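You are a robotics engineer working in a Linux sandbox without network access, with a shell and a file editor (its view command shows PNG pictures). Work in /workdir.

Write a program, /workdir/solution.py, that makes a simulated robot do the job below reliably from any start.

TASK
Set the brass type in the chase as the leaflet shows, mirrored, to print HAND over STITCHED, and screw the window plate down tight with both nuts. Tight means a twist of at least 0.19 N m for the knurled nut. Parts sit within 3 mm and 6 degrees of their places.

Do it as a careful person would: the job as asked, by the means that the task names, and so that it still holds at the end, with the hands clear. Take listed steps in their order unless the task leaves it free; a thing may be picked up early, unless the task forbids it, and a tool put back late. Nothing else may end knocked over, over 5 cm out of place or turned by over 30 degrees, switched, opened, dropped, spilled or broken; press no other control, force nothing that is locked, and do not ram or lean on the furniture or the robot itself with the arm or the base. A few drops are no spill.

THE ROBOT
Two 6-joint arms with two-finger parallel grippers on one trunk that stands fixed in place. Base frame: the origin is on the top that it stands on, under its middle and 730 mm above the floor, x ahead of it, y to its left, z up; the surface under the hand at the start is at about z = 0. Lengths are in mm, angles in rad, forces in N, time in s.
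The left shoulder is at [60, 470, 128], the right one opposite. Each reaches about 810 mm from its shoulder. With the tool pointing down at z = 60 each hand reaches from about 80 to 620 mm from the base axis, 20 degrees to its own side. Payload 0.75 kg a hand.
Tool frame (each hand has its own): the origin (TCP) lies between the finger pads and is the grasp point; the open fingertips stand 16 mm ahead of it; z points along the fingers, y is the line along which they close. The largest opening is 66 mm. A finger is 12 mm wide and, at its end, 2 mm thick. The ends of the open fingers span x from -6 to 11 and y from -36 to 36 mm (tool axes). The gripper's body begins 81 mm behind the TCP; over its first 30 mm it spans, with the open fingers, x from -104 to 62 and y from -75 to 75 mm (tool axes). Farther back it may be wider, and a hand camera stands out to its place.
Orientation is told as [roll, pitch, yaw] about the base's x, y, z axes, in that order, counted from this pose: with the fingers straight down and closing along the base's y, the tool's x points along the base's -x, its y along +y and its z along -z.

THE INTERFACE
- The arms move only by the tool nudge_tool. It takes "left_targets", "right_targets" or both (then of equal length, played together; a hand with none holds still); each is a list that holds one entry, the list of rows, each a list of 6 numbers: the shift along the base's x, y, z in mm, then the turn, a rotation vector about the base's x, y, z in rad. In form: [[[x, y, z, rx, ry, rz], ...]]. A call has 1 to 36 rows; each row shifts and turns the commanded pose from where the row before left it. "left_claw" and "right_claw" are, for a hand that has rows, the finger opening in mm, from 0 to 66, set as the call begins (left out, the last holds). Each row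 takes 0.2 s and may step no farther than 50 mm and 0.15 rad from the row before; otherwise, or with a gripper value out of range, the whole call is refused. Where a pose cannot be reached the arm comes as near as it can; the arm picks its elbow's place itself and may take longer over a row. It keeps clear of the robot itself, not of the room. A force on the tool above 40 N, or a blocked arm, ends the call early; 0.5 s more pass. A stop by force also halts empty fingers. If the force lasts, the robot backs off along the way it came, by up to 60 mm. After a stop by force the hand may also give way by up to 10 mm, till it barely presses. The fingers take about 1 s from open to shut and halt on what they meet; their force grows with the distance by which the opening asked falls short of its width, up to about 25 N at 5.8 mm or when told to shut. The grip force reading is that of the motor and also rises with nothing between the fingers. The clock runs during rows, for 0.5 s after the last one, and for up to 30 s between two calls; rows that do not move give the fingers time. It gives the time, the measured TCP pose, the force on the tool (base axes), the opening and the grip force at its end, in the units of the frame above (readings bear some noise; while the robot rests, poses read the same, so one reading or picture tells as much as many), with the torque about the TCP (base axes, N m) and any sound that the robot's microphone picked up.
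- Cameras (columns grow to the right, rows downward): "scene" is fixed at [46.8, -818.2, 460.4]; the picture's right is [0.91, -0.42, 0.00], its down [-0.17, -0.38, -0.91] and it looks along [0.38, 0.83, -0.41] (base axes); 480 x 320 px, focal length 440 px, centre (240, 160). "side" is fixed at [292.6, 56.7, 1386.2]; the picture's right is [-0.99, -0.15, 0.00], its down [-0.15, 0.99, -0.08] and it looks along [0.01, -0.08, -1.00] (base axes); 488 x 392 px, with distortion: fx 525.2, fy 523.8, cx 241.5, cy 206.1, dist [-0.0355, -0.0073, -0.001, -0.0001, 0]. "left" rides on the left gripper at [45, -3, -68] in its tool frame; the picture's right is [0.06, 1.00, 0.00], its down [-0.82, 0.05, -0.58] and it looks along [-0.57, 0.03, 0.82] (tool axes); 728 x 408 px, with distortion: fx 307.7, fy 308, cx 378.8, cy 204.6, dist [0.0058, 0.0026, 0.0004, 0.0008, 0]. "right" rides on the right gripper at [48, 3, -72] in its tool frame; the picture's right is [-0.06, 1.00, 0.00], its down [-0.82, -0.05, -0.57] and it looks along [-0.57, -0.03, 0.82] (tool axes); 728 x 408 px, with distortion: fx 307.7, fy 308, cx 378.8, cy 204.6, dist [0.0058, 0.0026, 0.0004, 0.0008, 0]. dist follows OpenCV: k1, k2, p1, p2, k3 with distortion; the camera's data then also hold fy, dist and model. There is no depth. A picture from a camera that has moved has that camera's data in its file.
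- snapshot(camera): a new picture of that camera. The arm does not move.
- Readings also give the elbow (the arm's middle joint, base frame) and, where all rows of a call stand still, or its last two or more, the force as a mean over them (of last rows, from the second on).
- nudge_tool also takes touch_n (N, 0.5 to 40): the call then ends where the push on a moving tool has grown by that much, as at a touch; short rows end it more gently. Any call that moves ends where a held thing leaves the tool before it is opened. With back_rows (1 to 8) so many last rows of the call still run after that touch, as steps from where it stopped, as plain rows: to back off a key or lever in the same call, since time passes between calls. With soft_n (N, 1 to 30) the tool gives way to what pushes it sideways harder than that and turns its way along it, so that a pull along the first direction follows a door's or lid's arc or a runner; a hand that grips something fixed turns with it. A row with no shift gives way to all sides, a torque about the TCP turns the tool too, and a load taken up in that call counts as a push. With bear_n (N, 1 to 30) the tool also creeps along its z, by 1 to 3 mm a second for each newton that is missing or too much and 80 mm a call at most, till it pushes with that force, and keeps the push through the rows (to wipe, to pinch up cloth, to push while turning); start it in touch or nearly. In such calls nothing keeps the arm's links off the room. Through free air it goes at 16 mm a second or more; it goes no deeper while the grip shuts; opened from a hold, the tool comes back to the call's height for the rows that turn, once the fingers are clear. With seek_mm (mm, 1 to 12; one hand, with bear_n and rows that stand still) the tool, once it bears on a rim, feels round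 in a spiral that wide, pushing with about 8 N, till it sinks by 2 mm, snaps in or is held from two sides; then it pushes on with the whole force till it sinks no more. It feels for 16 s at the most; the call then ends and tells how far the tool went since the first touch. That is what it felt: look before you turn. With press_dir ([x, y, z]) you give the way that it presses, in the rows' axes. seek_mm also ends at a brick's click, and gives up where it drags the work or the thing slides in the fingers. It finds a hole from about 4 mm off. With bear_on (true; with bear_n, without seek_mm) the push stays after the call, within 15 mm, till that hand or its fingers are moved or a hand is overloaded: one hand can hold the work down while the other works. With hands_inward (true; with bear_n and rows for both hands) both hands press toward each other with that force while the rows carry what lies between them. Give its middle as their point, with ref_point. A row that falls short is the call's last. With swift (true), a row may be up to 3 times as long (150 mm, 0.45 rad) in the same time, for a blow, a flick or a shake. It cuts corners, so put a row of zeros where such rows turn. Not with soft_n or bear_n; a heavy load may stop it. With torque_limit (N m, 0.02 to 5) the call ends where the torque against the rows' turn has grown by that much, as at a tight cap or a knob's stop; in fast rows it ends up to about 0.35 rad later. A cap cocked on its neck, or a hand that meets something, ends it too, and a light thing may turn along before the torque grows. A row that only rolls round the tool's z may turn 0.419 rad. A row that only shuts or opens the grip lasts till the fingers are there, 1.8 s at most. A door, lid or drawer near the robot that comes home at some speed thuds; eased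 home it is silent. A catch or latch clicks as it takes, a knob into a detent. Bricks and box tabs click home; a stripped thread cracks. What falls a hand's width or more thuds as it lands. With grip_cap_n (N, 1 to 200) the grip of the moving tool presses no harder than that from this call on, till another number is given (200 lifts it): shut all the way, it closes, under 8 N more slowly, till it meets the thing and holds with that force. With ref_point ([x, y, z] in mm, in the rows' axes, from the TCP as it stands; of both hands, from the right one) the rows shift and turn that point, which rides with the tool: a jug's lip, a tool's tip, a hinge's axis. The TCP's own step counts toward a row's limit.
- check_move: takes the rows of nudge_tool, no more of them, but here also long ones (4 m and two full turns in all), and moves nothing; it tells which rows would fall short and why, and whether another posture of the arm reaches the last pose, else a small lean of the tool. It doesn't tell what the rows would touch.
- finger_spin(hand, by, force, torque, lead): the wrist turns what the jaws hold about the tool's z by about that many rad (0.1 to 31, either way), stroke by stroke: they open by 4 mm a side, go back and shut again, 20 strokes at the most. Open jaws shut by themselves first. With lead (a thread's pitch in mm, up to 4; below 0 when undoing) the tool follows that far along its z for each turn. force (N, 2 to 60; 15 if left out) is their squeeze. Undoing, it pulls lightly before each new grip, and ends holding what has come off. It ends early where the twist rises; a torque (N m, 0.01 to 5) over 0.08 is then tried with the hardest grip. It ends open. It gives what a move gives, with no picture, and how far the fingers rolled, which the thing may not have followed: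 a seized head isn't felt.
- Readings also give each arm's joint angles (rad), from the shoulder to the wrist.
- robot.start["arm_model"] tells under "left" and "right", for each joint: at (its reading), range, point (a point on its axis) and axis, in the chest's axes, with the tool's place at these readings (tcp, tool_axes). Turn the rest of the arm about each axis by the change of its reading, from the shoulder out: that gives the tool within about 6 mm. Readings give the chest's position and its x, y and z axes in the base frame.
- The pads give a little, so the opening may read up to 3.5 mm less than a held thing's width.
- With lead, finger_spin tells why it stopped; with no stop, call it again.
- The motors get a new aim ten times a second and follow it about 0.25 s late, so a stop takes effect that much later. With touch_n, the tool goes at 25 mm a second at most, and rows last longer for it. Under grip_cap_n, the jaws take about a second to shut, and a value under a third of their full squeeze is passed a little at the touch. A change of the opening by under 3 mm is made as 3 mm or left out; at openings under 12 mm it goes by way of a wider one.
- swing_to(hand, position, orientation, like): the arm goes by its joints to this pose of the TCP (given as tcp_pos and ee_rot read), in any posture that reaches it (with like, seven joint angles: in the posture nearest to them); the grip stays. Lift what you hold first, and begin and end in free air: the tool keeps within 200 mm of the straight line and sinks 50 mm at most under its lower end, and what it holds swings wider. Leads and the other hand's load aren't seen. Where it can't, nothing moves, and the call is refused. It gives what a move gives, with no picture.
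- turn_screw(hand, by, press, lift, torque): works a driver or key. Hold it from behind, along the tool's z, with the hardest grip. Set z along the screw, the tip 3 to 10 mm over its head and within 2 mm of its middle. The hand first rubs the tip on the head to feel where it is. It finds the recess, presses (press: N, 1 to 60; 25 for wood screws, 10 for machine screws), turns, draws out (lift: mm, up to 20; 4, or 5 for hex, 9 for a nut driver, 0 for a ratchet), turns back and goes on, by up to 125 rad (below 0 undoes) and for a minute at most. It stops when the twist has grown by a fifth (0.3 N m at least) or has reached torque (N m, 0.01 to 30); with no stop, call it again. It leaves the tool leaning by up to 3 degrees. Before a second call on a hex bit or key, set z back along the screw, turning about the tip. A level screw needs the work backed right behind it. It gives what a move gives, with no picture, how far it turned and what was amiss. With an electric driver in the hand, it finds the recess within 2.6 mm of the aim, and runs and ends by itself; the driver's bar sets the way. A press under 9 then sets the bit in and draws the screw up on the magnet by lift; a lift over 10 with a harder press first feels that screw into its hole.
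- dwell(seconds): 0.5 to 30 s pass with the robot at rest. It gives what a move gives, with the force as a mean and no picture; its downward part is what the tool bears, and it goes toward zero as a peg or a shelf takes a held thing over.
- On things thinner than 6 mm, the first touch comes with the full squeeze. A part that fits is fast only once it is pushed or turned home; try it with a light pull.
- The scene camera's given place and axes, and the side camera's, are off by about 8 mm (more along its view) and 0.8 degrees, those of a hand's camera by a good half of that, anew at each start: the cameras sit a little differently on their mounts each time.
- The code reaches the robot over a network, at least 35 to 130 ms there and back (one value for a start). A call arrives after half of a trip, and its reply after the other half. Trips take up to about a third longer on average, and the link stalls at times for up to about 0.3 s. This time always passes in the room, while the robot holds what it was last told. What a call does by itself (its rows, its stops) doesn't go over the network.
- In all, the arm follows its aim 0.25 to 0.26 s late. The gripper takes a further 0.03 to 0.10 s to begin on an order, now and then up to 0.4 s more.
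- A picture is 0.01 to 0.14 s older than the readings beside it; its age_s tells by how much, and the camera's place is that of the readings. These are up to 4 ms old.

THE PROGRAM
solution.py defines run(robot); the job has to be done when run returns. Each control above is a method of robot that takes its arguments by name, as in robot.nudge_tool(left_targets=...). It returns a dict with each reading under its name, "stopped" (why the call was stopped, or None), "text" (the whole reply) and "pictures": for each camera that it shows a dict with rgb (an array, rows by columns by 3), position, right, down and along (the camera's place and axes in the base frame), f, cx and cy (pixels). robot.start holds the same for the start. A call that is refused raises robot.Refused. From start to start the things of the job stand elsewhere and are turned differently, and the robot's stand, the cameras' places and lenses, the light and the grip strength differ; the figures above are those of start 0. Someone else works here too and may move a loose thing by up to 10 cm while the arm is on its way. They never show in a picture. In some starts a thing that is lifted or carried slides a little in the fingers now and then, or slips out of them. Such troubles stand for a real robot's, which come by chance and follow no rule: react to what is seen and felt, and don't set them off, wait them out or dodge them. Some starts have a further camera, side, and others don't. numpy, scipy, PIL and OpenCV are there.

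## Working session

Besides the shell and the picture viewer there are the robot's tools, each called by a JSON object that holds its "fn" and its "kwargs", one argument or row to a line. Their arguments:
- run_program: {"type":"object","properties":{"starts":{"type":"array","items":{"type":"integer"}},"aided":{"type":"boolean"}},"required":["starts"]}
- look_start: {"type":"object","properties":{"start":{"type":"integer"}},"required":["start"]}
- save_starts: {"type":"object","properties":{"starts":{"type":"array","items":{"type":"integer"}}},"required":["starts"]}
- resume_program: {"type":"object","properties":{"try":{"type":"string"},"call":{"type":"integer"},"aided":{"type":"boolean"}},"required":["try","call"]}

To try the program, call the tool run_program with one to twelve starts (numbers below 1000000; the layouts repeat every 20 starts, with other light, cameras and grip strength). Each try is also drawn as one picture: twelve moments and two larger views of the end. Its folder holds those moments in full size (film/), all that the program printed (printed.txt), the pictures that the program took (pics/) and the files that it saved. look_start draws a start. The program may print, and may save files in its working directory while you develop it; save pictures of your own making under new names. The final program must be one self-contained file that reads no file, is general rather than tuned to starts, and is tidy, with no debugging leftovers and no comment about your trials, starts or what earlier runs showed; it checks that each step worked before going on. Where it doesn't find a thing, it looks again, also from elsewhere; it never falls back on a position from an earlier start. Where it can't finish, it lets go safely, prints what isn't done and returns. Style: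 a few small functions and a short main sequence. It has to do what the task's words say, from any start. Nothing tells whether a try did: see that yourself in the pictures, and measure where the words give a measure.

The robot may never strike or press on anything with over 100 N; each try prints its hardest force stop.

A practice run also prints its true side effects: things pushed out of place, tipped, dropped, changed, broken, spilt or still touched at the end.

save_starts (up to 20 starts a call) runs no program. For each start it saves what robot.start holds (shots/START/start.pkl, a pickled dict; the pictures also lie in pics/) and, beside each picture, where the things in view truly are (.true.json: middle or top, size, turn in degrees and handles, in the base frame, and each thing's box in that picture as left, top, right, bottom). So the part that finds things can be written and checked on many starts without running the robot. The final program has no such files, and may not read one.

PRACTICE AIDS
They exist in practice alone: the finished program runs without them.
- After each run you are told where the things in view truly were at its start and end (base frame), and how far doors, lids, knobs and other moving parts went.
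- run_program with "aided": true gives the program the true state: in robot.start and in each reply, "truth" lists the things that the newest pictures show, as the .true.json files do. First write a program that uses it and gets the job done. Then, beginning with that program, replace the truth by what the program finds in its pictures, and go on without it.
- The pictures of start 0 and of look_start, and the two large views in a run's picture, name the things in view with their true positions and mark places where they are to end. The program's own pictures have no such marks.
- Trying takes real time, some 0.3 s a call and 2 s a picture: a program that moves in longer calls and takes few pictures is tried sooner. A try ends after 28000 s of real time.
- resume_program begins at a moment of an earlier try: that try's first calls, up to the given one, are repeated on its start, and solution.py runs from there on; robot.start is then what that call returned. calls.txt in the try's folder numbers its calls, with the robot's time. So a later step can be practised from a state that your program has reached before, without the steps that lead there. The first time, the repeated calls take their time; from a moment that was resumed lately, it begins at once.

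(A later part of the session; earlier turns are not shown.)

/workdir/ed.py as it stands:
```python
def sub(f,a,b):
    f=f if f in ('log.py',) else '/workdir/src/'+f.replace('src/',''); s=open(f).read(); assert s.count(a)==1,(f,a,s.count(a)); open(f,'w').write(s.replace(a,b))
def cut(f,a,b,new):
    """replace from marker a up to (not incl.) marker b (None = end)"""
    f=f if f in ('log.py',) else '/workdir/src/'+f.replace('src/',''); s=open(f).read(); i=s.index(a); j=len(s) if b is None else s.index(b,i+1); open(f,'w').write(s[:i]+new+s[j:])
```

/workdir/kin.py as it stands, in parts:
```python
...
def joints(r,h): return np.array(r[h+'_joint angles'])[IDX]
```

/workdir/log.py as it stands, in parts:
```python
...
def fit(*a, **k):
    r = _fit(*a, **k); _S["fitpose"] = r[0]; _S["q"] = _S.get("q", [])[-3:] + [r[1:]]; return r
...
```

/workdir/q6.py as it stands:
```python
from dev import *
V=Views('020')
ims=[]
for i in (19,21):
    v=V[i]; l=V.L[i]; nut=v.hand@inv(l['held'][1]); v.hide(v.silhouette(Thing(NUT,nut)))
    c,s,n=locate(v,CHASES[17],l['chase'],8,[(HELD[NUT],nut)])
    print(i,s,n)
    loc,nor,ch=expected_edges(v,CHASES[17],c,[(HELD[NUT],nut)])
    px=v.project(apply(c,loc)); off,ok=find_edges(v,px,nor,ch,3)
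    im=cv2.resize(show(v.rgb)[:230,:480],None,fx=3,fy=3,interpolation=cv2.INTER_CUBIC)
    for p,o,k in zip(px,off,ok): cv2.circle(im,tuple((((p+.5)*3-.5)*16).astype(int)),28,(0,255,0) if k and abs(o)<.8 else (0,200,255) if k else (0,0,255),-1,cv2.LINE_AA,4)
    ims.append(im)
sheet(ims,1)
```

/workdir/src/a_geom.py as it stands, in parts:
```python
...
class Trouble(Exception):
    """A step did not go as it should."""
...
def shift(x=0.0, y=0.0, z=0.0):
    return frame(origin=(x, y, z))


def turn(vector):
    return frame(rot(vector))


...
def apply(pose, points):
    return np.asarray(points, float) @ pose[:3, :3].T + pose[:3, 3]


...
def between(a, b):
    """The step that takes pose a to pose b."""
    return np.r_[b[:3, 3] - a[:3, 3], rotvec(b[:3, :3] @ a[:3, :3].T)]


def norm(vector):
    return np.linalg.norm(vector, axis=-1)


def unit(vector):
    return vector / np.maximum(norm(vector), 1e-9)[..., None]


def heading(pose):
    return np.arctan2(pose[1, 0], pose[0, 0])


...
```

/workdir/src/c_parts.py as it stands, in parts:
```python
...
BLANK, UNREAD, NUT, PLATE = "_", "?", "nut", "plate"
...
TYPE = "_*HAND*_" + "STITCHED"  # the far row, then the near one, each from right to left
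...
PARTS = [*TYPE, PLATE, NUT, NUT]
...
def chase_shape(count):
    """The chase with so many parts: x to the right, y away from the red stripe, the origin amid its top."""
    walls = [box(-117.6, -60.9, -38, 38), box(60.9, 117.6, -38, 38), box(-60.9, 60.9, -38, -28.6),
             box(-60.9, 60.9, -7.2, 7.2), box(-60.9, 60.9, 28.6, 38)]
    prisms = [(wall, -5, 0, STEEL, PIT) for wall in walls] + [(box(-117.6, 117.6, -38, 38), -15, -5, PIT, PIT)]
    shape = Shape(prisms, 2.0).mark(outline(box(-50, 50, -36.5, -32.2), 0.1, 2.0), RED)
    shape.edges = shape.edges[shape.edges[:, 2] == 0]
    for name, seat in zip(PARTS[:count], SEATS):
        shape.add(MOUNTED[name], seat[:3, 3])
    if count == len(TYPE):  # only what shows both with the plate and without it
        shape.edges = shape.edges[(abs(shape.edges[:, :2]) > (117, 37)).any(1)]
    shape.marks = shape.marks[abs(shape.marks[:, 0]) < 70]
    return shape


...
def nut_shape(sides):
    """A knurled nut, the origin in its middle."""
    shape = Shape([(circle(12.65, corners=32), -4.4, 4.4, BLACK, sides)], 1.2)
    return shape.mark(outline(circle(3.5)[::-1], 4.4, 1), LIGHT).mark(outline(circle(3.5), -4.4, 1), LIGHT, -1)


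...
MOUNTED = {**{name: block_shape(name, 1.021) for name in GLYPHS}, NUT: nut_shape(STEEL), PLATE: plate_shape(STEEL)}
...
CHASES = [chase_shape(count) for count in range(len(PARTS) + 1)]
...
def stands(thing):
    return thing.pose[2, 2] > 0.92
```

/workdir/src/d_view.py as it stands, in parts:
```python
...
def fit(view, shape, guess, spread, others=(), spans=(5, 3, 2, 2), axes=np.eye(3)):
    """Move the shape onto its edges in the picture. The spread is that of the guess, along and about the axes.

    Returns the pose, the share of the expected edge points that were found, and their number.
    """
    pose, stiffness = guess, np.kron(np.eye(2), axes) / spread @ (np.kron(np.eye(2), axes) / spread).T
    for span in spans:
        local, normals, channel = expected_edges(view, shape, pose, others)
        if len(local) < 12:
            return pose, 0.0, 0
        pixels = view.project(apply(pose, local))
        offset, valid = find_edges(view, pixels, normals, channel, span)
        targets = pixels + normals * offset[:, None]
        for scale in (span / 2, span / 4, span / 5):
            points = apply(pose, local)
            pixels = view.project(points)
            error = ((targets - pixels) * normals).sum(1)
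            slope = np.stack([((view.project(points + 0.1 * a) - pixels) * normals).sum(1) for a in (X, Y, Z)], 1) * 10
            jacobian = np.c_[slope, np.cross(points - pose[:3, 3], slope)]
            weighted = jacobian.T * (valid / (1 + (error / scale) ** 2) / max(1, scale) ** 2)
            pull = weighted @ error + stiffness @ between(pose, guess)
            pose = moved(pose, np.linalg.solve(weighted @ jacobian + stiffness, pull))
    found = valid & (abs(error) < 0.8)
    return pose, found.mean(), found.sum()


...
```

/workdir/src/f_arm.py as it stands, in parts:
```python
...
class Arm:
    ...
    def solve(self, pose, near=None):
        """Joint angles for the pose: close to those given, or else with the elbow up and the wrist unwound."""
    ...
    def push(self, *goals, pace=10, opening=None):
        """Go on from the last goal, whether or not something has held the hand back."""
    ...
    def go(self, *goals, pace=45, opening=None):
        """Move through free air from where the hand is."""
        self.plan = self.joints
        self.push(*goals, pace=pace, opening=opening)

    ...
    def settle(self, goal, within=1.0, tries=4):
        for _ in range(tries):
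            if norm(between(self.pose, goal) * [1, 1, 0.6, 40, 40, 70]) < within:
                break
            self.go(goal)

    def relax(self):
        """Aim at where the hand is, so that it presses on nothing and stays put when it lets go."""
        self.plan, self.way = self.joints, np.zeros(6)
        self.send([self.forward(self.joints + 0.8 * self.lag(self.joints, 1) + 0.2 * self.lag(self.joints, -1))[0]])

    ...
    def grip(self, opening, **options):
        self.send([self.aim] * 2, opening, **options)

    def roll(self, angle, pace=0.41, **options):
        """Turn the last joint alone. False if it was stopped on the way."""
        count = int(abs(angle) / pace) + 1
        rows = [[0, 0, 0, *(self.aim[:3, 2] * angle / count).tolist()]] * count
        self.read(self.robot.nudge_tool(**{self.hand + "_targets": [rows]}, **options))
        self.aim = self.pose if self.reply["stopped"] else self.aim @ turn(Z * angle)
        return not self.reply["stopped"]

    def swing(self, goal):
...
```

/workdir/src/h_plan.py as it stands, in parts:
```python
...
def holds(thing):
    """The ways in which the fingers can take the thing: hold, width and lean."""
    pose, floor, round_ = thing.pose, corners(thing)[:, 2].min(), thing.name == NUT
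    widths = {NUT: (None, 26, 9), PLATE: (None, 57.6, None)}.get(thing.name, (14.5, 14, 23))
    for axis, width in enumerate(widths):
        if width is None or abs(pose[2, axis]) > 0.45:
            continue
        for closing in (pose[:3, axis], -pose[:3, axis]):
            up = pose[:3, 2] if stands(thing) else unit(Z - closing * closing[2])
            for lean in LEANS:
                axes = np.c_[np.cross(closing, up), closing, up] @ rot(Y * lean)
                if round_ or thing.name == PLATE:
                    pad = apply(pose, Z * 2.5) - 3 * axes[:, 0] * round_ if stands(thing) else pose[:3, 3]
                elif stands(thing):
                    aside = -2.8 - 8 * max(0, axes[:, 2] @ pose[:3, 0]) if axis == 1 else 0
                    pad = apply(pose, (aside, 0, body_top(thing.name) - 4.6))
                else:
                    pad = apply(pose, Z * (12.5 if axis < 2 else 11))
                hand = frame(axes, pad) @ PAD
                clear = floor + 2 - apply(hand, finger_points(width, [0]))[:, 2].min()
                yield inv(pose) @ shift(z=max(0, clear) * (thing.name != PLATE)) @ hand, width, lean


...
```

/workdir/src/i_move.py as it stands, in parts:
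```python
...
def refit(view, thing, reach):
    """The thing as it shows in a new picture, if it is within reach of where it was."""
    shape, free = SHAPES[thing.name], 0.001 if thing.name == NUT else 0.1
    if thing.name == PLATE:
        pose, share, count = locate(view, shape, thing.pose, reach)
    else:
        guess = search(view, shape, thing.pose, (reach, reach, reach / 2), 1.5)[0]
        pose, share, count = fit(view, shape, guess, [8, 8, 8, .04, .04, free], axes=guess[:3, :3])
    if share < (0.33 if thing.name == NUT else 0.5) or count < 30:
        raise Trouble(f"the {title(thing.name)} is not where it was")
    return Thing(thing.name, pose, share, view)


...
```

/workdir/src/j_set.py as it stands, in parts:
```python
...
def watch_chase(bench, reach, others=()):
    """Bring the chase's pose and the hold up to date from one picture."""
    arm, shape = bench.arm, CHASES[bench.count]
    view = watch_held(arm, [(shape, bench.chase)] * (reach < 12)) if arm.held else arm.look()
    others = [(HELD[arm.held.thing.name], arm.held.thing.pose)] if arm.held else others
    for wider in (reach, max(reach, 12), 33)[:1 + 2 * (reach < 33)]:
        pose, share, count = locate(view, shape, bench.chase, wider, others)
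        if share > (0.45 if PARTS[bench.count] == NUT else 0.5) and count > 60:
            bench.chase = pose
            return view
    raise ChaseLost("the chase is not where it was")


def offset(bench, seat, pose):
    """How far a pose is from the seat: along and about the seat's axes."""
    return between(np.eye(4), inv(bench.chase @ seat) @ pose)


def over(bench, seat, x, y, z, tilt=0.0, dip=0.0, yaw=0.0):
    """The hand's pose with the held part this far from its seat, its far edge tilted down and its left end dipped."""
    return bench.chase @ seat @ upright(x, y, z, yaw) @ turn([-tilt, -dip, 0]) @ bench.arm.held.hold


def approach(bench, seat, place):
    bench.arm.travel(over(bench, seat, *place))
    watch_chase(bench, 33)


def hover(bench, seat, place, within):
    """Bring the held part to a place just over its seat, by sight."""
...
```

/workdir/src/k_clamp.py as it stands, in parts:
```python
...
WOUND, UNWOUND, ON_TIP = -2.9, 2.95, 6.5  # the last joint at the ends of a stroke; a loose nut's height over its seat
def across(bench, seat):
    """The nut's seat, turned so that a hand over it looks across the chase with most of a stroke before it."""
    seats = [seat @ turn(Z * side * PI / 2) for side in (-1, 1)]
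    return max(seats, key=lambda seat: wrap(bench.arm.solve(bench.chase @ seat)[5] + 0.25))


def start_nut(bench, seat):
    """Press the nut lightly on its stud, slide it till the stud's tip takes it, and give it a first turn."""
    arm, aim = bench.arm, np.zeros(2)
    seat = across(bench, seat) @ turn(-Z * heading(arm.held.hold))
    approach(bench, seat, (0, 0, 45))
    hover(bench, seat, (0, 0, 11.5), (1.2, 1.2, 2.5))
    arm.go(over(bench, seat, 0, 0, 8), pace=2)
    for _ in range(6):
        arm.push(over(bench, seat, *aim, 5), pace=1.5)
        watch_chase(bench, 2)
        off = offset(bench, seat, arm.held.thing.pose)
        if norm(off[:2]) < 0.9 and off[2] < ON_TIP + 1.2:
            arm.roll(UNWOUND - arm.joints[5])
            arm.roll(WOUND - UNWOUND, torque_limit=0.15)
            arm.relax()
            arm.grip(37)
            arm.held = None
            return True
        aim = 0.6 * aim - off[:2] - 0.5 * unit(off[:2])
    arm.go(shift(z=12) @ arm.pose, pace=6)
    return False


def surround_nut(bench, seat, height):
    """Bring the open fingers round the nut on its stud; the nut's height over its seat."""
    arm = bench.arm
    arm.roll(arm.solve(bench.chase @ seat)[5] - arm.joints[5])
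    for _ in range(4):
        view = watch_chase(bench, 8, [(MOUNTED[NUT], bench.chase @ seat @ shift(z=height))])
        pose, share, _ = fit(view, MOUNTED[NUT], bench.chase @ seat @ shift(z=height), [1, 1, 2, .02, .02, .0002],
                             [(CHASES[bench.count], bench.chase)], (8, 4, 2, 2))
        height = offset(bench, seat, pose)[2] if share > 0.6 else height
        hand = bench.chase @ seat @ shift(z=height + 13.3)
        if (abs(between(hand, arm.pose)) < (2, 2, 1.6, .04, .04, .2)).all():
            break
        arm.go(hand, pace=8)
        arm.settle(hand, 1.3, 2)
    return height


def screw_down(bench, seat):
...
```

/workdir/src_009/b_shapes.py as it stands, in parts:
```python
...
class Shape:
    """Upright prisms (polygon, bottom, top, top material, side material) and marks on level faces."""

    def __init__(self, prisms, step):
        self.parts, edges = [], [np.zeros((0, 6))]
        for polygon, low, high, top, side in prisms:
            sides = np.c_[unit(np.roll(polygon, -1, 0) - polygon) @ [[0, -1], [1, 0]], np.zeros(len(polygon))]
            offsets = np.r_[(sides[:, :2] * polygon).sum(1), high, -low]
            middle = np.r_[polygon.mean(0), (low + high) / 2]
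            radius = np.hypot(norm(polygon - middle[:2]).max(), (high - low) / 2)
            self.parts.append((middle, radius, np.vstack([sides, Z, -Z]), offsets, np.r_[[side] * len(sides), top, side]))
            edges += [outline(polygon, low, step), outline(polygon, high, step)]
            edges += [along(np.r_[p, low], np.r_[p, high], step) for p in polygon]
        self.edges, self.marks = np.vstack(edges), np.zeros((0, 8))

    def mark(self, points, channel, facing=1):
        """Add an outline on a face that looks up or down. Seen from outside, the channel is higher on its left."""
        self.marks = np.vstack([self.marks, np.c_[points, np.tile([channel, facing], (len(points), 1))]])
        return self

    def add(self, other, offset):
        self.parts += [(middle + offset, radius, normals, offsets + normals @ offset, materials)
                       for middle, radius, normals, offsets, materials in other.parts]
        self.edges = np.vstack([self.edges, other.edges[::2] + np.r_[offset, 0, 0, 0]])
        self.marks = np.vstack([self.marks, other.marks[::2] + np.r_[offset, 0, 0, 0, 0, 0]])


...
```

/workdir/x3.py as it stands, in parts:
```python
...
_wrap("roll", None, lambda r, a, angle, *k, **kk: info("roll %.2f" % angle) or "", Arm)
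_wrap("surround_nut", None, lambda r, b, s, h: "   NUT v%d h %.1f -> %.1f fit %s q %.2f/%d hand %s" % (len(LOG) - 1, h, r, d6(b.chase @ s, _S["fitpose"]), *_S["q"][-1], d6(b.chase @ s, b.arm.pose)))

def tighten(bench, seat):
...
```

View /workdir/view/a.png

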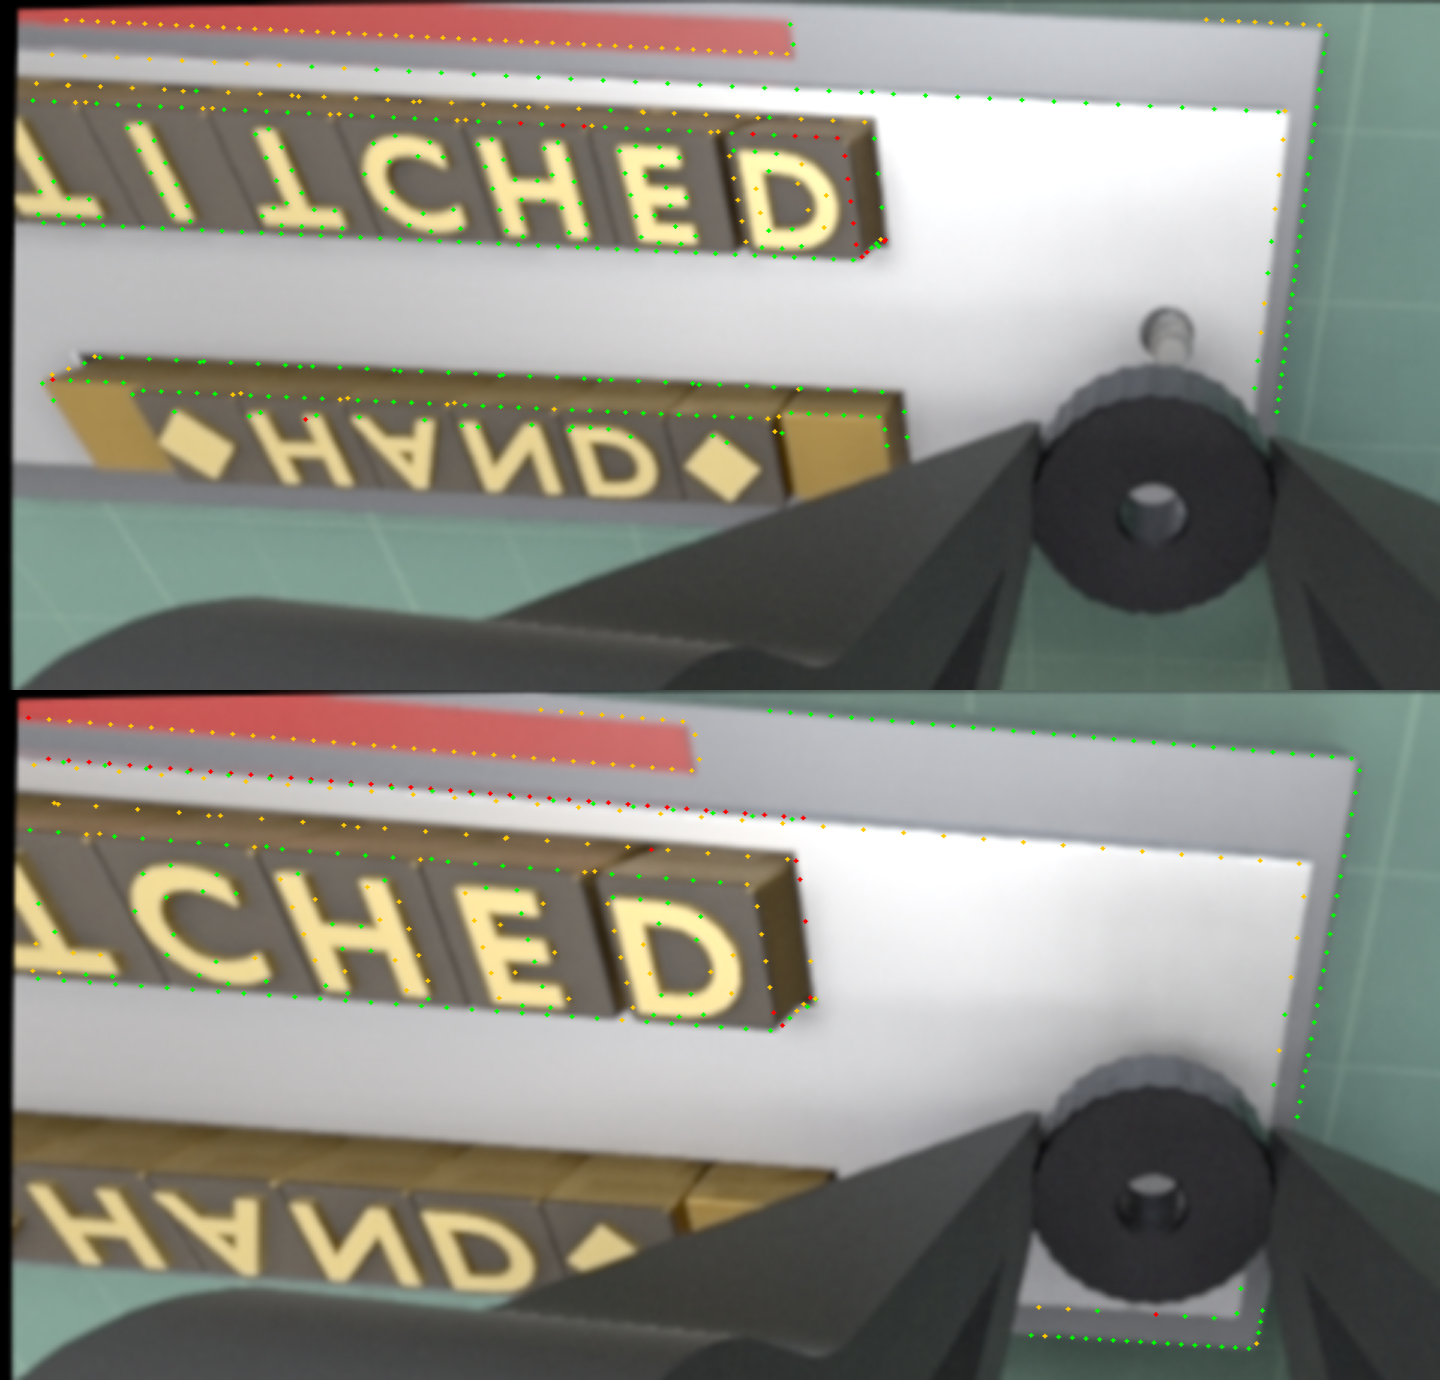

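```bash
cd /workdir; cat > /tmp/e.py <<'E'
from ed import *
sub('b_shapes.py','''    """Upright prisms (polygon, bottom, top, top material, side material) and marks on level faces."""

    def __init__(self, prisms, step):
        self.parts, edges = [], [np.zeros((0, 6))]''','''    """Upright prisms (polygon, bottom, top, top material, side material) and marks on level faces.

    The play is how far the edges of the real thing may lie from these.
    """

    def __init__(self, prisms, step, play=0.0):
        self.parts, self.play, edges = [], play, [np.zeros((0, 6))]''')
sub('c_parts.py','shape = Shape(prisms, 2.0).mark(','shape = Shape(prisms, 2.0, 0.6 * (count > len(TYPE))).mark(')
sub('c_parts.py','BLACK, sides)], 1.2)','BLACK, sides)], 1.2, 0.4)')
sub('d_view.py','found = valid & (abs(error) < 0.8)','found = valid & (abs(error) < np.maximum(0.8, shape.play * view.focal[0] / norm(points - view.eye)))')
sub('j_set.py','if share > (0.45 if PARTS[bench.count] == NUT else 0.5) and count > 60:','if share > 0.5 and count > 60:')
sub('i_move.py','(0.33 if thing.name == NUT else 0.5)','(0.4 if thing.name == NUT else 0.5)')
sub('f_arm.py','''        """Turn the last joint alone. False if it was stopped on the way."""''','''        """Turn the last joint alone. False if the twist stopped it."""''')
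sub('f_arm.py','''        return not self.reply["stopped"]
''','''        if self.reply["stopped"] and "torque" not in self.reply["stopped"]:
            raise Trouble(self.reply["stopped"])
        return not self.reply["stopped"]
''')
cut('k_clamp.py','def start_nut',None,'''def start_nut(bench, seat):
    """Press the nut lightly on its stud, and slide it about till the stud's tip takes it."""
    arm, aim = bench.arm, np.zeros(2)
    seat = across(bench, seat) @ turn(-Z * heading(arm.held.hold))
    approach(bench, seat, (0, 0, 45))
    hover(bench, seat, (0, 0, 11.5), (1.2, 1.2, 2.5))
    arm.go(over(bench, seat, 0, 0, 8), pace=2)
    for _ in range(6):
        arm.push(over(bench, seat, *aim, 5), pace=1.5)
        watch_chase(bench, 2)
        off = offset(bench, seat, arm.held.thing.pose)
        if norm(off[:2]) < 0.9 and off[2] < ON_TIP + 1.2:
            arm.relax()
            arm.grip(37)
            arm.held = None
            return True
        aim = 0.6 * aim - off[:2] - 0.5 * unit(off[:2])
    arm.go(shift(z=12) @ arm.pose, pace=6)
    return False


def surround_nut(bench, seat, height, aside=0.0):
    """Bring the open fingers round the nut on its stud; the nut's height over its seat."""
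    arm = bench.arm
    arm.roll(arm.solve(bench.chase @ seat)[5] - arm.joints[5])
    for _ in range(7):
        view = watch_chase(bench, 8, [(MOUNTED[NUT], bench.chase @ seat @ shift(z=height))])
        pose, share, _ = fit(view, MOUNTED[NUT], bench.chase @ seat @ shift(z=height), [1, 1, 2, .02, .02, .0002],
                             [(CHASES[bench.count], bench.chase)], (8, 4, 2, 2))
        height = offset(bench, seat, pose)[2] if share > 0.6 else height
        hand = bench.chase @ seat @ shift(aside, 0, height + 13)
        off = abs(between(hand, arm.pose))
        if (off < (1.8, 1.8, 1.5, .04, .04, .2)).all():
            break
        if norm(off[:2]) > 7 or norm(off[:2]) > 3.5 < off[2]:
            arm.go(shift(z=hand[2, 3] + 14 - arm.pose[2, 3]) @ arm.pose, hand @ shift(z=14), pace=12)
        else:
            arm.go(hand, pace=8)
            arm.settle(hand, 1.3, 2)
    return height


def screw_down(bench, seat):
    """Run the nut down stroke by stroke with a light grip, then tighten it."""
    arm, seat, height = bench.arm, across(bench, seat), ON_TIP
    for _ in range(14):
        height = surround_nut(bench, seat, height)
        arm.roll(UNWOUND - arm.joints[5])
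        arm.grip(0, grip_cap_n=8)
        free = arm.roll(WOUND - UNWOUND, torque_limit=0.1)
        arm.grip(37, grip_cap_n=200)
        if not free and height < 2:
            return tighten(bench, seat)
        height = max(0, height - 0.9)
    return False
''')
sub('h_plan.py','pad = apply(pose, Z * 2.5) - 3 * axes[:, 0] * round_ if stands(thing) else pose[:3, 3]','pad = apply(pose, Z * (2.5 - 0.7 * round_)) - 2 * axes[:, 0] * round_ if stands(thing) else pose[:3, 3]')
sub('h_plan.py','clear = floor + 2 - apply(','clear = floor + 2 - 0.7 * round_ - apply(')
E
PYTHONPATH=. python3 /tmp/e.py; sed -i 's/lambda r, b, s, h: "   NUT/lambda r, b, s, h, a=0: "   NUT/; 0,/surround_nut(bench, seat, 0)/s//surround_nut(bench, seat, 0, 2.0)/' x3.py;  ./build.sh log.py res.py x3.py; python3 q6.py
```

```text
1609 solution.py
19 0.754 377
21 0.7358024691358025 298
```

{"fn": "resume_program", "kwargs": {
  "try": "011_start3",
  "call": 519,
  "aided": true
}}

```text
start 3: the program ran to its end; ended at 1015 s after 332 calls; force stops 0; side effects: none; picture: runs/021_start3/film.png
truly, at the start (base frame, mm): type chase middle [302.0, -2.0, 29.0], turned -90.0 degrees; letter a block middle [299.0, 296.0, 27.0], turned 116.0 degrees; letter c block middle [242.0, 278.0, 27.0], turned -12.0 degrees; letter d block middle [426.0, 1.0, 27.0], turned -55.0 degrees; letter d block middle [387.0, 212.0, 27.0], turned -133.0 degrees; letter e block middle [366.0, 253.0, 27.0], turned -3.0 degrees; letter h block middle [386.0, 319.0, 27.0], turned -171.0 degrees; letter h block middle [428.0, 80.0, 27.0], turned -45.0 degrees; letter i block middle [433.0, 123.0, 27.0], turned -24.0 degrees; letter n block middle [412.0, -208.0, 27.0], turned -90.0 degrees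; letter s block middle [244.0, -184.0, 27.0], turned -154.0 degrees; letter t block middle [284.0, -278.0, 27.0], turned 159.0 degrees; letter t block middle [432.0, -313.0, 27.0], turned 18.0 degrees; blank spacing block middle [376.0, -15.0, 25.0], turned 118.0 degrees; blank spacing block middle [425.0, -124.0, 25.0], turned 63.0 degrees; lozenge block middle [383.0, -305.0, 27.0], turned -128.0 degrees
truly, at the end (base frame, mm): type chase middle [296.0, 1.0, 29.0], turned -88.0 degrees; letter a block middle [315.0, -6.0, 37.0], turned -88.0 degrees; letter c block middle [278.0, 8.0, 37.0], turned -88.0 degrees; letter d block middle [314.0, 24.0, 37.0], turned -88.0 degrees; letter d block middle [276.0, 53.0, 37.0], turned -88.0 degrees; letter e block middle [277.0, 38.0, 37.0], turned -88.0 degrees; letter h block middle [278.0, 23.0, 37.0], turned 92.0 degrees; letter h block middle [315.0, -21.0, 37.0], turned -88.0 degrees; letter i block middle [279.0, -22.0, 37.0], turned -88.0 degrees; letter n block middle [314.0, 9.0, 37.0], turned -88.0 degrees; letter s block middle [280.0, -52.0, 37.0], turned 92.0 degrees; letter t block middle [280.0, -37.0, 37.0], turned -88.0 degrees; letter t block middle [279.0, -7.0, 37.0], turned -88.0 degrees; blank spacing block middle [312.0, 54.0, 35.0], turned 92.0 degrees; blank spacing block middle [316.0, -51.0, 35.0], turned -88.0 degrees; lozenge block middle [313.0, 39.0, 37.0], turned 92.0 degrees
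None []
         rest t 983.4 j6 0.7933 aim 0.7637 op 0.0 g 26.1 F [0.0, 0.3, 0.3] M [-0.04, 0.02, 0.03] pos [290.3 102.3  70.6] | None []
      roll -0.04 t 984.2 j6 0.7450 aim 0.7237 op 0.0 g 26.0 F [1.1, -0.8, 0.4] M [0.01, 0.02, 0.01] pos [289.8 102.1  70.7] | None []
         rest t 985.7 j6 0.7449 aim 0.7237 op 0.0 g 25.5 F [0.0, -1.7, 0.0] M [0.05, 0.0, 0.02] pos [289.8 102.2  70.7] | None []
       chase v77 [-0.5  0.3  2.3  0.1 -1.5 -0. ] 0.73/264
      roll -0.04 t 987.0 j6 0.7101 aim 0.6838 op 0.0 g 26.1 F [-0.3, -1.9, 0.7] M [-0.07, -0.04, -0.01] pos [290.3 101.6  70.3] | None []
         rest t 988.4 j6 0.7098 aim 0.6838 op 0.0 g 25.5 F [0.8, 0.0, -0.4] M [-0.13, -0.04, 0.02] pos [290.3 101.8  70.3] | None []
      roll -0.04 t 989.3 j6 0.6677 aim 0.6438 op 0.0 g 26.0 F [1.8, -2.6, 0.3] M [0.05, 0.0, -0.01] pos [289.8 101.7  70.3] | None []
         rest t 990.8 j6 0.6666 aim 0.6438 op 0.0 g 25.7 F [0.2, -1.1, -0.5] M [0.03, -0.07, -0.04] pos [289.8 101.8  70.2] | None []
      roll -0.04 t 991.7 j6 0.6312 aim 0.6038 op 0.0 g 25.6 F [1.7, -2.0, 0.3] M [0.09, 0.0, 0.0] pos [290.5 102.   69.9] | None []
         rest t 993.1 j6 0.6270 aim 0.6038 op 0.0 g 26.2 F [1.8, -1.8, 0.2] M [0.06, 0.01, 0.0] pos [290.2 101.9  69.8] | None []
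      roll -0.04 t 994.2 j6 0.5919 aim 0.5638 op 0.0 g 26.2 F [0.5, -0.9, 1.0] M [0.0, 0.02, 0.0] pos [289.9 101.9  68.8] | None []
         rest t 995.7 j6 0.5886 aim 0.5638 op 0.0 g 26.3 F [-1.2, 0.3, -1.0] M [-0.1, -0.04, -0.01] pos [289.6 102.5  69.1] | None []
       chase v78 [-0.5  0.   4.1 -0.1 -2.9 -0.1] 0.94/164
      open t 997.4 j6 0.5903 aim 0.5638 op 37.1 g 0.0 F [1.6, -3.7, 1.1] M [0.05, 0.11, -0.03] pos [290.2 101.8  68.7] | None []
      roll 0.38 t 998.4 j6 0.9628 aim 0.9442 op 37.1 g 0.1 F [-1.5, 3.6, -1.1] M [-0.07, -0.06, 0.01] pos [289.2 104.1  69.4] | None []
    v79 None q 0.00 0.80/377 C [289.9   0.8  38.5 -88.3] F [-2  4 -1]
    v80 None q 0.00 0.74/252 C [291.2   1.9  38.9 -88.2] F [-1  0  0]
    v81 None q 0.00 0.86/253 C [290.3   1.2  38.8 -88.6] F [-3  4 -1]
    v82 None q 0.00 0.90/289 C [289.1  -0.1  40.7 -88.9] F [ 1 -1 -2]
    v83 None q 0.00 0.89/318 C [289.4   0.2  38.6 -88.5] F [ 3 -5  0]
    v84 None q 0.00 0.74/451 C [289.9  -0.1  37.9 -88.5] F [-2  4 -1]
    v85 None q 0.00 0.75/353 C [289.    0.9  38.  -88.4] F [ 3 -4  0]
   NUT v85 h 0.0 -> 1.0 fit [-0.6  0.   1.   0.1 -0.4 -0. ] q 0.90/133 hand [ 2.9  6.1 29.8  1.7 -0.7  0.4]
True
END t=1015 calls 240 views 86 real 802 cpu 19
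```

```bash
cd /workdir; grep -v "rest t" runs/021*/printed.txt | cut -c1-230 | sed -n 10,135p
```

```text
    v9 None q 0.00 0.78/390 C [293.1  -5.4  35.6 -92.4] F [ 1  0 -2]
   IN PLACE True [ 1.  -0.2  0.5 -0.2  0.4 -0.1] q 0.64/193
  sight v10 nut [149 207  15  61] 1.00 -> nut [ 161  203   29 -177] 1.01
  sight v11 nut [ 161  203   29 -177] 1.01 -> nut [152 213  21   2] 0.93
  sight v12 nut [152 213  21   2] 0.93 -> nut [156 205  25   1] 0.97
  pick left cost 0.04 direct 1 lean None op 40 hold [ 1.5 -0.  13.   0.  -0.   0. ]
   held v17 op 24.0 off [ 0.6 -0.1 -0.1  0.4 -0.1 -0.1]
    v18 [ 0.3  2.4 37.3 -0.1  0.  89.1] q 0.47 0.73/324 C [292.7  -5.3  39.4 -91.2] F [-3  5 -1]
    v19 [ 1.8 -1.7 11.3 -0.7  2.7 90.4] q 0.76 0.76/299 C [295.8  -3.9  40.1 -90.9] F [-2  3  0]
    v20 [ 0.8 -0.5 10.5 -0.2  0.9 89.9] q 0.77 0.68/295 C [296.   -4.2  39.2 -90.9] F [-4  4 -2]
    v21 [ 0.2 -0.1  7.  -0.1  0.3 89.8] q 0.86 0.67/283 C [296.2  -3.8  39.3 -90.8] F [-1  1 17]
True
      roll 0.01 t 709.0 j6 0.9234 aim 0.9274 op 36.9 g 0.1 F [-0.3, -0.6, 1.6] M [0.02, 0.01, -0.03] pos [298.8  98.8  60.6] | None []
    v22 None q 0.00 0.72/315 C [296.5  -3.6  39.1 -90.7] F [ 0 -1  2]
    v23 None q 0.00 0.72/313 C [296.   -3.5  39.2 -90.8] F [ 1 -1  2]
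    v24 None q 0.00 0.71/317 C [296.4  -3.6  39.5 -90.7] F [ 4 -5  0]
    v25 None q 0.00 0.72/314 C [295.5  -3.8  39.3 -90.9] F [-3  4  0]
    v26 None q 0.00 0.72/314 C [296.4  -4.   39.  -90.7] F [-2  4  0]
    v27 None q 0.00 0.68/312 C [296.1  -3.9  39.2 -90.8] F [-3  4  0]
   NUT v27 h 6.5 -> 7.3 fit [-0.3 -0.2  7.3  0.5  0.6  0. ] q 0.93/123 hand [ 0.7 -0.9 20.2 -0.1 -0.1 -0.1]
      roll 2.02 t 722.9 j6 2.9459 aim 2.9570 op 36.9 g 0.1 F [-0.1, 0.3, 0.7] M [0.09, -0.04, -0.01] pos [298.9  95.2  63.4] | None []
      roll -5.85 t 727.4 j6 0.7646 aim 0.7646 op 21.9 g 5.0 F [-0.9, 0.1, 0.3] M [-0.07, -0.02, 0.02] pos [295.7  97.   62.4] | stopped in row 7 (left hand): the torque grew by the amount asked; the commanded pose is now the measu
      roll 0.16 t 729.5 j6 0.9195 aim 0.9238 op 36.9 g 0.0 F [1.1, -1.9, 0.7] M [0.09, 0.08, 0.01] pos [296.   96.7  62.6] | None []
    v28 None q 0.00 0.63/262 C [299.2  -5.9  39.  -92.1] F [ 1 -2  1]
    v29 None q 0.00 0.62/320 C [297.6  -7.2  39.2 -92.4] F [ 0  0 -2]
    v30 None q 0.00 0.69/320 C [299.1  -5.9  39.1 -92.2] F [-3  4  1]
   NUT v30 h 6.4 -> 7.1 fit [-0.3 -0.3  7.1  0.3  0.7  0.1] q 0.92/120 hand [-1.5 -1.8 20.2  0.9  0.5 -0.8]
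      roll 2.06 t 736.0 j6 2.9530 aim 2.9459 op 36.9 g 0.1 F [-2.4, 3.9, -0.1] M [-0.11, -0.02, 0.03] pos [305.2  95.7  63.3] | None []
      roll -5.85 t 741.8 j6 -2.8808 aim -2.9038 op 24.7 g 6.7 F [-1.5, 0.2, 0.4] M [-0.16, 0.0, 0.06] pos [304.7  94.2  60.5] | None []
      roll 3.78 t 745.7 j6 0.8733 aim 0.8788 op 36.6 g 0.1 F [1.4, -3.1, 3.4] M [-0.01, 0.17, -0.05] pos [303.   93.1  55.5] | None []
    v31 None q 0.00 0.75/288 C [300.6  -5.2  39.6 -91.6] F [ 1 -3  3]
    v32 None q 0.00 0.85/375 C [297.8  -7.   39.5 -92.2] F [ 4 -6  0]
    v33 None q 0.00 0.77/389 C [298.6  -6.1  38.7 -92.2] F [ 4 -4 -1]
    v34 None q 0.00 0.73/351 C [298.6  -6.1  39.  -92.1] F [ 2 -3 -2]
    v35 None q 0.00 0.77/327 C [299.1  -5.8  39.  -92.1] F [1 0 1]
   NUT v35 h 6.2 -> 5.8 fit [-0.5 -0.   5.8 -0.2  0.1 -0. ] q 0.91/121 hand [ 0.2  1.1 17.6  0.6  0.   0.1]
      roll 2.05 t 760.8 j6 2.9529 aim 2.9439 op 36.6 g 0.1 F [-2.4, 3.8, 0.6] M [-0.06, -0.06, 0.0] pos [303.5  99.6  57.5] | None []
      roll -5.85 t 768.7 j6 -2.8766 aim -2.9058 op 23.3 g 7.0 F [1.3, -7.4, -0.3] M [0.05, -0.08, 0.06] pos [302.2  93.7  57.7] | None []
      roll 3.77 t 772.6 j6 0.8548 aim 0.8671 op 37.2 g 0.2 F [-0.9, -3.3, 7.9] M [-0.1, 0.13, -0.08] pos [300.1  95.1  55.8] | None []
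    v36 None q 0.00 0.66/290 C [296.2  -2.6  39.4 -90. ] F [-1 -3  8]
    v37 None q 0.00 0.80/342 C [293.8  -3.9  39.1 -90.4] F [ 3 -4  0]
    v38 None q 0.00 0.73/389 C [293.5  -3.7  38.6 -90.4] F [-3  5  0]
    v39 None q 0.00 0.73/330 C [295.4  -3.1  38.5 -90.3] F [0 0 0]
    v40 None q 0.00 0.74/345 C [294.8  -3.3  38.4 -90.3] F [-1  2  1]
    v41 None q 0.00 0.74/330 C [295.3  -3.   38.2 -90.3] F [0 0 1]
   NUT v41 h 4.9 -> 4.8 fit [-0.6  0.   4.8 -0.1 -0.2 -0. ] q 0.90/121 hand [-0.2 -0.3 17.6  0.2 -0.2 -0.6]
      roll 2.03 t 786.7 j6 2.9604 aim 2.9391 op 37.2 g 0.0 F [-3.2, 4.5, -0.4] M [-0.05, -0.1, 0.0] pos [297.5 102.7  56.1] | None []
      roll -5.85 t 795.8 j6 -2.8820 aim -2.9106 op 22.8 g 5.5 F [2.2, -7.8, 1.9] M [0.0, 0.03, 0.09] pos [296.3  95.8  56.9] | None []
      roll 3.81 t 799.7 j6 0.8889 aim 0.9025 op 36.9 g 0.5 F [-0.8, -4.0, 6.7] M [-0.21, -0.02, -0.1] pos [296.3  98.   55.4] | None []
    v42 None q 0.00 0.80/302 C [292.5   0.6  39.2 -88.2] F [-1 -4  7]
    v43 None q 0.00 0.84/371 C [289.8  -0.8  38.4 -88.6] F [ 3 -4 -1]
    v44 None q 0.00 0.72/397 C [289.8  -0.8  38.1 -88.6] F [-2  4  0]
    v45 None q 0.00 0.69/367 C [290.   -0.5  38.1 -88.6] F [-2  4  0]
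    v46 None q 0.00 0.71/382 C [290.9  -0.1  38.4 -88.6] F [ 1  0 -3]
    v47 None q 0.00 0.70/335 C [290.4  -0.3  38.6 -88.6] F [-1  0 -3]
    v48 None q 0.00 0.74/342 C [291.7  -0.1  38.1 -88.5] F [-4  4  0]
   NUT v48 h 3.9 -> 4.1 fit [-0.6  0.   4.1 -0.1 -0.3 -0. ] q 0.89/117 hand [ 0.  -3.3 25.4 -1.1 -0.8 -0.3]
      roll 1.98 t 818.5 j6 2.9449 aim 2.9348 op 36.7 g 0.1 F [-2.8, 4.3, 0.5] M [-0.07, -0.07, 0.0] pos [292.8  98.2  68.8] | None []
      roll -5.85 t 825.4 j6 -2.8886 aim -2.9149 op 0.0 g 21.6 F [0.5, 0.0, 1.0] M [0.04, 0.08, 0.05] pos [293.5  97.2  68.8] | None []
      roll 3.86 t 829.7 j6 0.9419 aim 0.9452 op 37.1 g 0.1 F [2.2, -2.9, 0.5] M [0.03, 0.09, 0.01] pos [294.2  98.3  58.9] | None []
    v49 None q 0.00 0.63/278 C [292.1   0.3  38.3 -88.1] F [ 2 -3  0]
    v50 None q 0.00 0.69/297 C [291.6   0.1  38.2 -88.4] F [-3  3  0]
   NUT v50 h 3.2 -> 4.0 fit [-0.6  0.1  4.  -0.2 -0.2 -0. ] q 0.86/115 hand [ 0.7 -0.8 16.9 -0.2  0.1  0.4]
      roll 1.98 t 835.1 j6 2.9556 aim 2.9438 op 37.1 g 0.2 F [-2.7, 4.3, 0.1] M [-0.06, -0.04, 0.03] pos [292.7 101.2  61.8] | None []
      roll -5.85 t 841.5 j6 -2.8728 aim -2.9060 op 24.7 g 5.8 F [-1.9, 2.7, 0.4] M [0.07, 0.15, 0.01] pos [290.1 100.7  58.1] | None []
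      roll 3.85 t 845.4 j6 0.9425 aim 0.9465 op 36.6 g 0.0 F [1.4, -3.4, 3.0] M [-0.04, 0.01, -0.05] pos [293.1  97.9  55.7] | None []
    v51 None q 0.00 0.79/332 C [292.2   0.6  38.9 -88.4] F [ 1 -3  3]
    v52 None q 0.00 0.89/373 C [290.2  -0.7  38.6 -88.7] F [ 3 -5 -1]
    v53 None q 0.00 0.82/452 C [289.4  -0.5  38.  -88.7] F [-3  4  0]
    v54 None q 0.00 0.78/394 C [289.8  -0.2  38.  -88.7] F [-3  4  0]
    v55 None q 0.00 0.79/402 C [290.2  -0.6  38.4 -88.6] F [-2  1  1]
    v56 None q 0.00 0.80/356 C [291.6   0.2  38.4 -88.5] F [ 0 -1  2]
   NUT v56 h 3.1 -> 3.2 fit [-0.5  0.   3.2  0.2 -0.2  0. ] q 0.89/118 hand [-0.4 -0.3 17.   0.1  0.3 -0.2]
      roll 1.99 t 855.2 j6 2.9525 aim 2.9446 op 36.6 g 0.1 F [-3.3, 4.1, 0.7] M [-0.09, -0.1, -0.02] pos [289.3 104.8  57.1] | None []
      roll -5.85 t 862.4 j6 -2.8713 aim -2.9051 op 24.5 g 6.6 F [2.2, -4.8, 0.9] M [-0.01, 0.03, 0.03] pos [290.4 100.7  56.2] | None []
      roll 3.85 t 866.2 j6 0.9351 aim 0.9418 op 37.4 g 0.0 F [-0.1, -2.8, 4.6] M [-0.16, -0.04, -0.05] pos [288.  100.3  55.6] | None []
    v57 None q 0.00 0.80/317 C [292.2   0.6  38.5 -88. ] F [ 0 -3  5]
    v58 None q 0.00 0.81/342 C [290.8   1.1  37.7 -88.3] F [ 2 -1  1]
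   NUT v58 h 2.3 -> 2.2 fit [-0.6  0.1  2.2  0.2 -0.2 -0. ] q 0.86/115 hand [ 0.7  0.2 16.5 -0.2 -0.1  0.4]
      roll 1.97 t 871.8 j6 2.9491 aim 2.9344 op 37.6 g 0.0 F [-2.1, 4.5, -0.4] M [-0.1, -0.04, 0.01] pos [288.3 105.   56.3] | None []
      roll -5.85 t 880.1 j6 -2.8854 aim -2.9153 op 24.5 g 6.0 F [1.3, -4.7, 2.2] M [-0.07, 0.02, 0.07] pos [289.7 100.8  56.1] | None []
      roll 3.86 t 884.1 j6 0.9437 aim 0.9423 op 37.6 g 0.0 F [0.2, -3.2, 6.5] M [-0.23, -0.09, -0.1] pos [289.5 100.2  55.7] | None []
    v59 None q 0.00 0.73/303 C [291.4   1.3  38.8 -88.1] F [ 0 -3  6]
    v60 None q 0.00 0.71/309 C [291.5   1.1  38.4 -88.2] F [-2  4  0]
    v61 None q 0.00 0.65/266 C [290.7   1.1  38.2 -88.2] F [ 4 -4  1]
    v62 None q 0.00 0.68/338 C [289.4   0.2  38.3 -88.3] F [-2  2 -1]
    v63 None q 0.00 0.71/352 C [290.6   0.6  38.1 -88.2] F [ 3 -5 -1]
    v64 None q 0.00 0.71/285 C [291.1   1.4  38.3 -88.1] F [0 0 2]
    v65 None q 0.00 0.68/287 C [291.2   1.3  38.6 -88.2] F [-3  4  1]
   NUT v65 h 1.3 -> 1.6 fit [-0.5 -0.1  1.6  0.3 -0.1  0. ] q 0.88/119 hand [ 1.4 -0.3 16.  -0.1  0.1  0.1]
      roll 1.98 t 905.7 j6 2.9531 aim 2.9392 op 37.6 g 0.1 F [-1.9, 3.6, 0.5] M [-0.07, -0.04, 0.02] pos [292.8 102.2  58.6] | None []
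      roll -5.85 t 911.3 j6 -0.4701 aim -0.4701 op 24.8 g 5.9 F [0.4, 1.2, -0.1] M [0.1, 0.07, 0.02] pos [289.3 103.   56.6] | stopped in row 10 (left hand): the torque grew by the amount asked; the commanded pose is now the measu
      roll 1.44 t 914.0 j6 0.9823 aim 0.9688 op 36.7 g 0.0 F [-2.0, 5.0, -0.6] M [-0.11, -0.01, -0.01] pos [289.7 103.9  59.7] | None []
    v66 None q 0.00 0.78/310 C [290.9   1.   39.2 -88.1] F [-2  5 -1]
    v67 None q 0.00 0.76/302 C [291.2   1.1  38.4 -88.2] F [0 0 2]
    v68 None q 0.00 0.76/296 C [290.2   1.4  38.  -88.4] F [0 0 2]
    v69 None q 0.00 0.88/309 C [289.2   0.7  38.7 -88.7] F [ 4 -6 -1]
    v70 None q 0.00 0.89/247 C [289.4   0.5  39.7 -88.6] F [ 3 -4 -1]
    v71 None q 0.00 0.88/261 C [289.7   0.4  39.7 -88.5] F [ 4 -6  0]
    v72 None q 0.00 0.87/347 C [289.    0.2  37.9 -88.5] F [-3  3  0]
   NUT v72 h 0.0 -> 1.0 fit [-0.6  0.1  1.   0.1 -0.4 -0. ] q 0.89/125 hand [ 1.2  0.6 31.1  1.4 -0.7  0.3]
      roll 0.30 t 929.9 j6 1.2874 aim 1.2735 op 36.7 g 0.0 F [-2.6, 3.7, -1.0] M [-0.08, -0.07, 0.01] pos [289.7 104.1  74.3] | None []
      roll -0.10 t 930.9 j6 1.2039 aim 1.1736 op 36.7 g 0.0 F [-0.4, 1.0, 0.6] M [0.1, 0.09, 0.04] pos [290.  103.1  74.4] | None []
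time: 936.4
left_tcp_pos: [290.2, 102.8, 74.0]
left_ee_rot: [-0.004, 0.047, 0.234]
left_wrist_force: [-0.8, 1.7, 0.2]
left_mean force: [-0.74, 0.92, 0.82]
left_moment: [0.07, 0.06, 0.02]
left_opening: 36.7
left_finger_force: 0.2
left_joint angles: [0.99, 0.353, 0.0, 1.616, 0.051, 1.189, 1.204]
left_elbow: [147.0, 337.2, 389.0]
right_tcp_pos: [229.1, -380.1, 254.7]
right_ee_rot: [-0.009, 0.021, 0.002]
right_wrist_force: [-0.3, -0.6, -0.1]
right_mean force: [0.06, -0.04, 0.11]
right_moment: [0.0, -0.01, 0.03]
right_opening: 23.0
right_finger_force: 0.0
right_joint angles: [0.485, -0.534, 0.0, 1.977, 0.002, 1.721, 0.483]
right_elbow: [-30.0, -516.9, 416.9]
left joints allow a turn about the tool's z of: [4.189, -1.745]
chest position: [-0.1, 0.0, 128.0]
chest axes: [[1.0, 0.0, 0.0], [0.0, 1.0, 0.0], [0.0, 0.0, 1.0]]
      shut t 937.8 j6 1.1964 aim 1.1736 op 0.0 g 25.8 F [-1.6, 1.3, -0.2] M [0.0, -0.05, 0.03] pos [290.3 102.8  73.9] | None []
```

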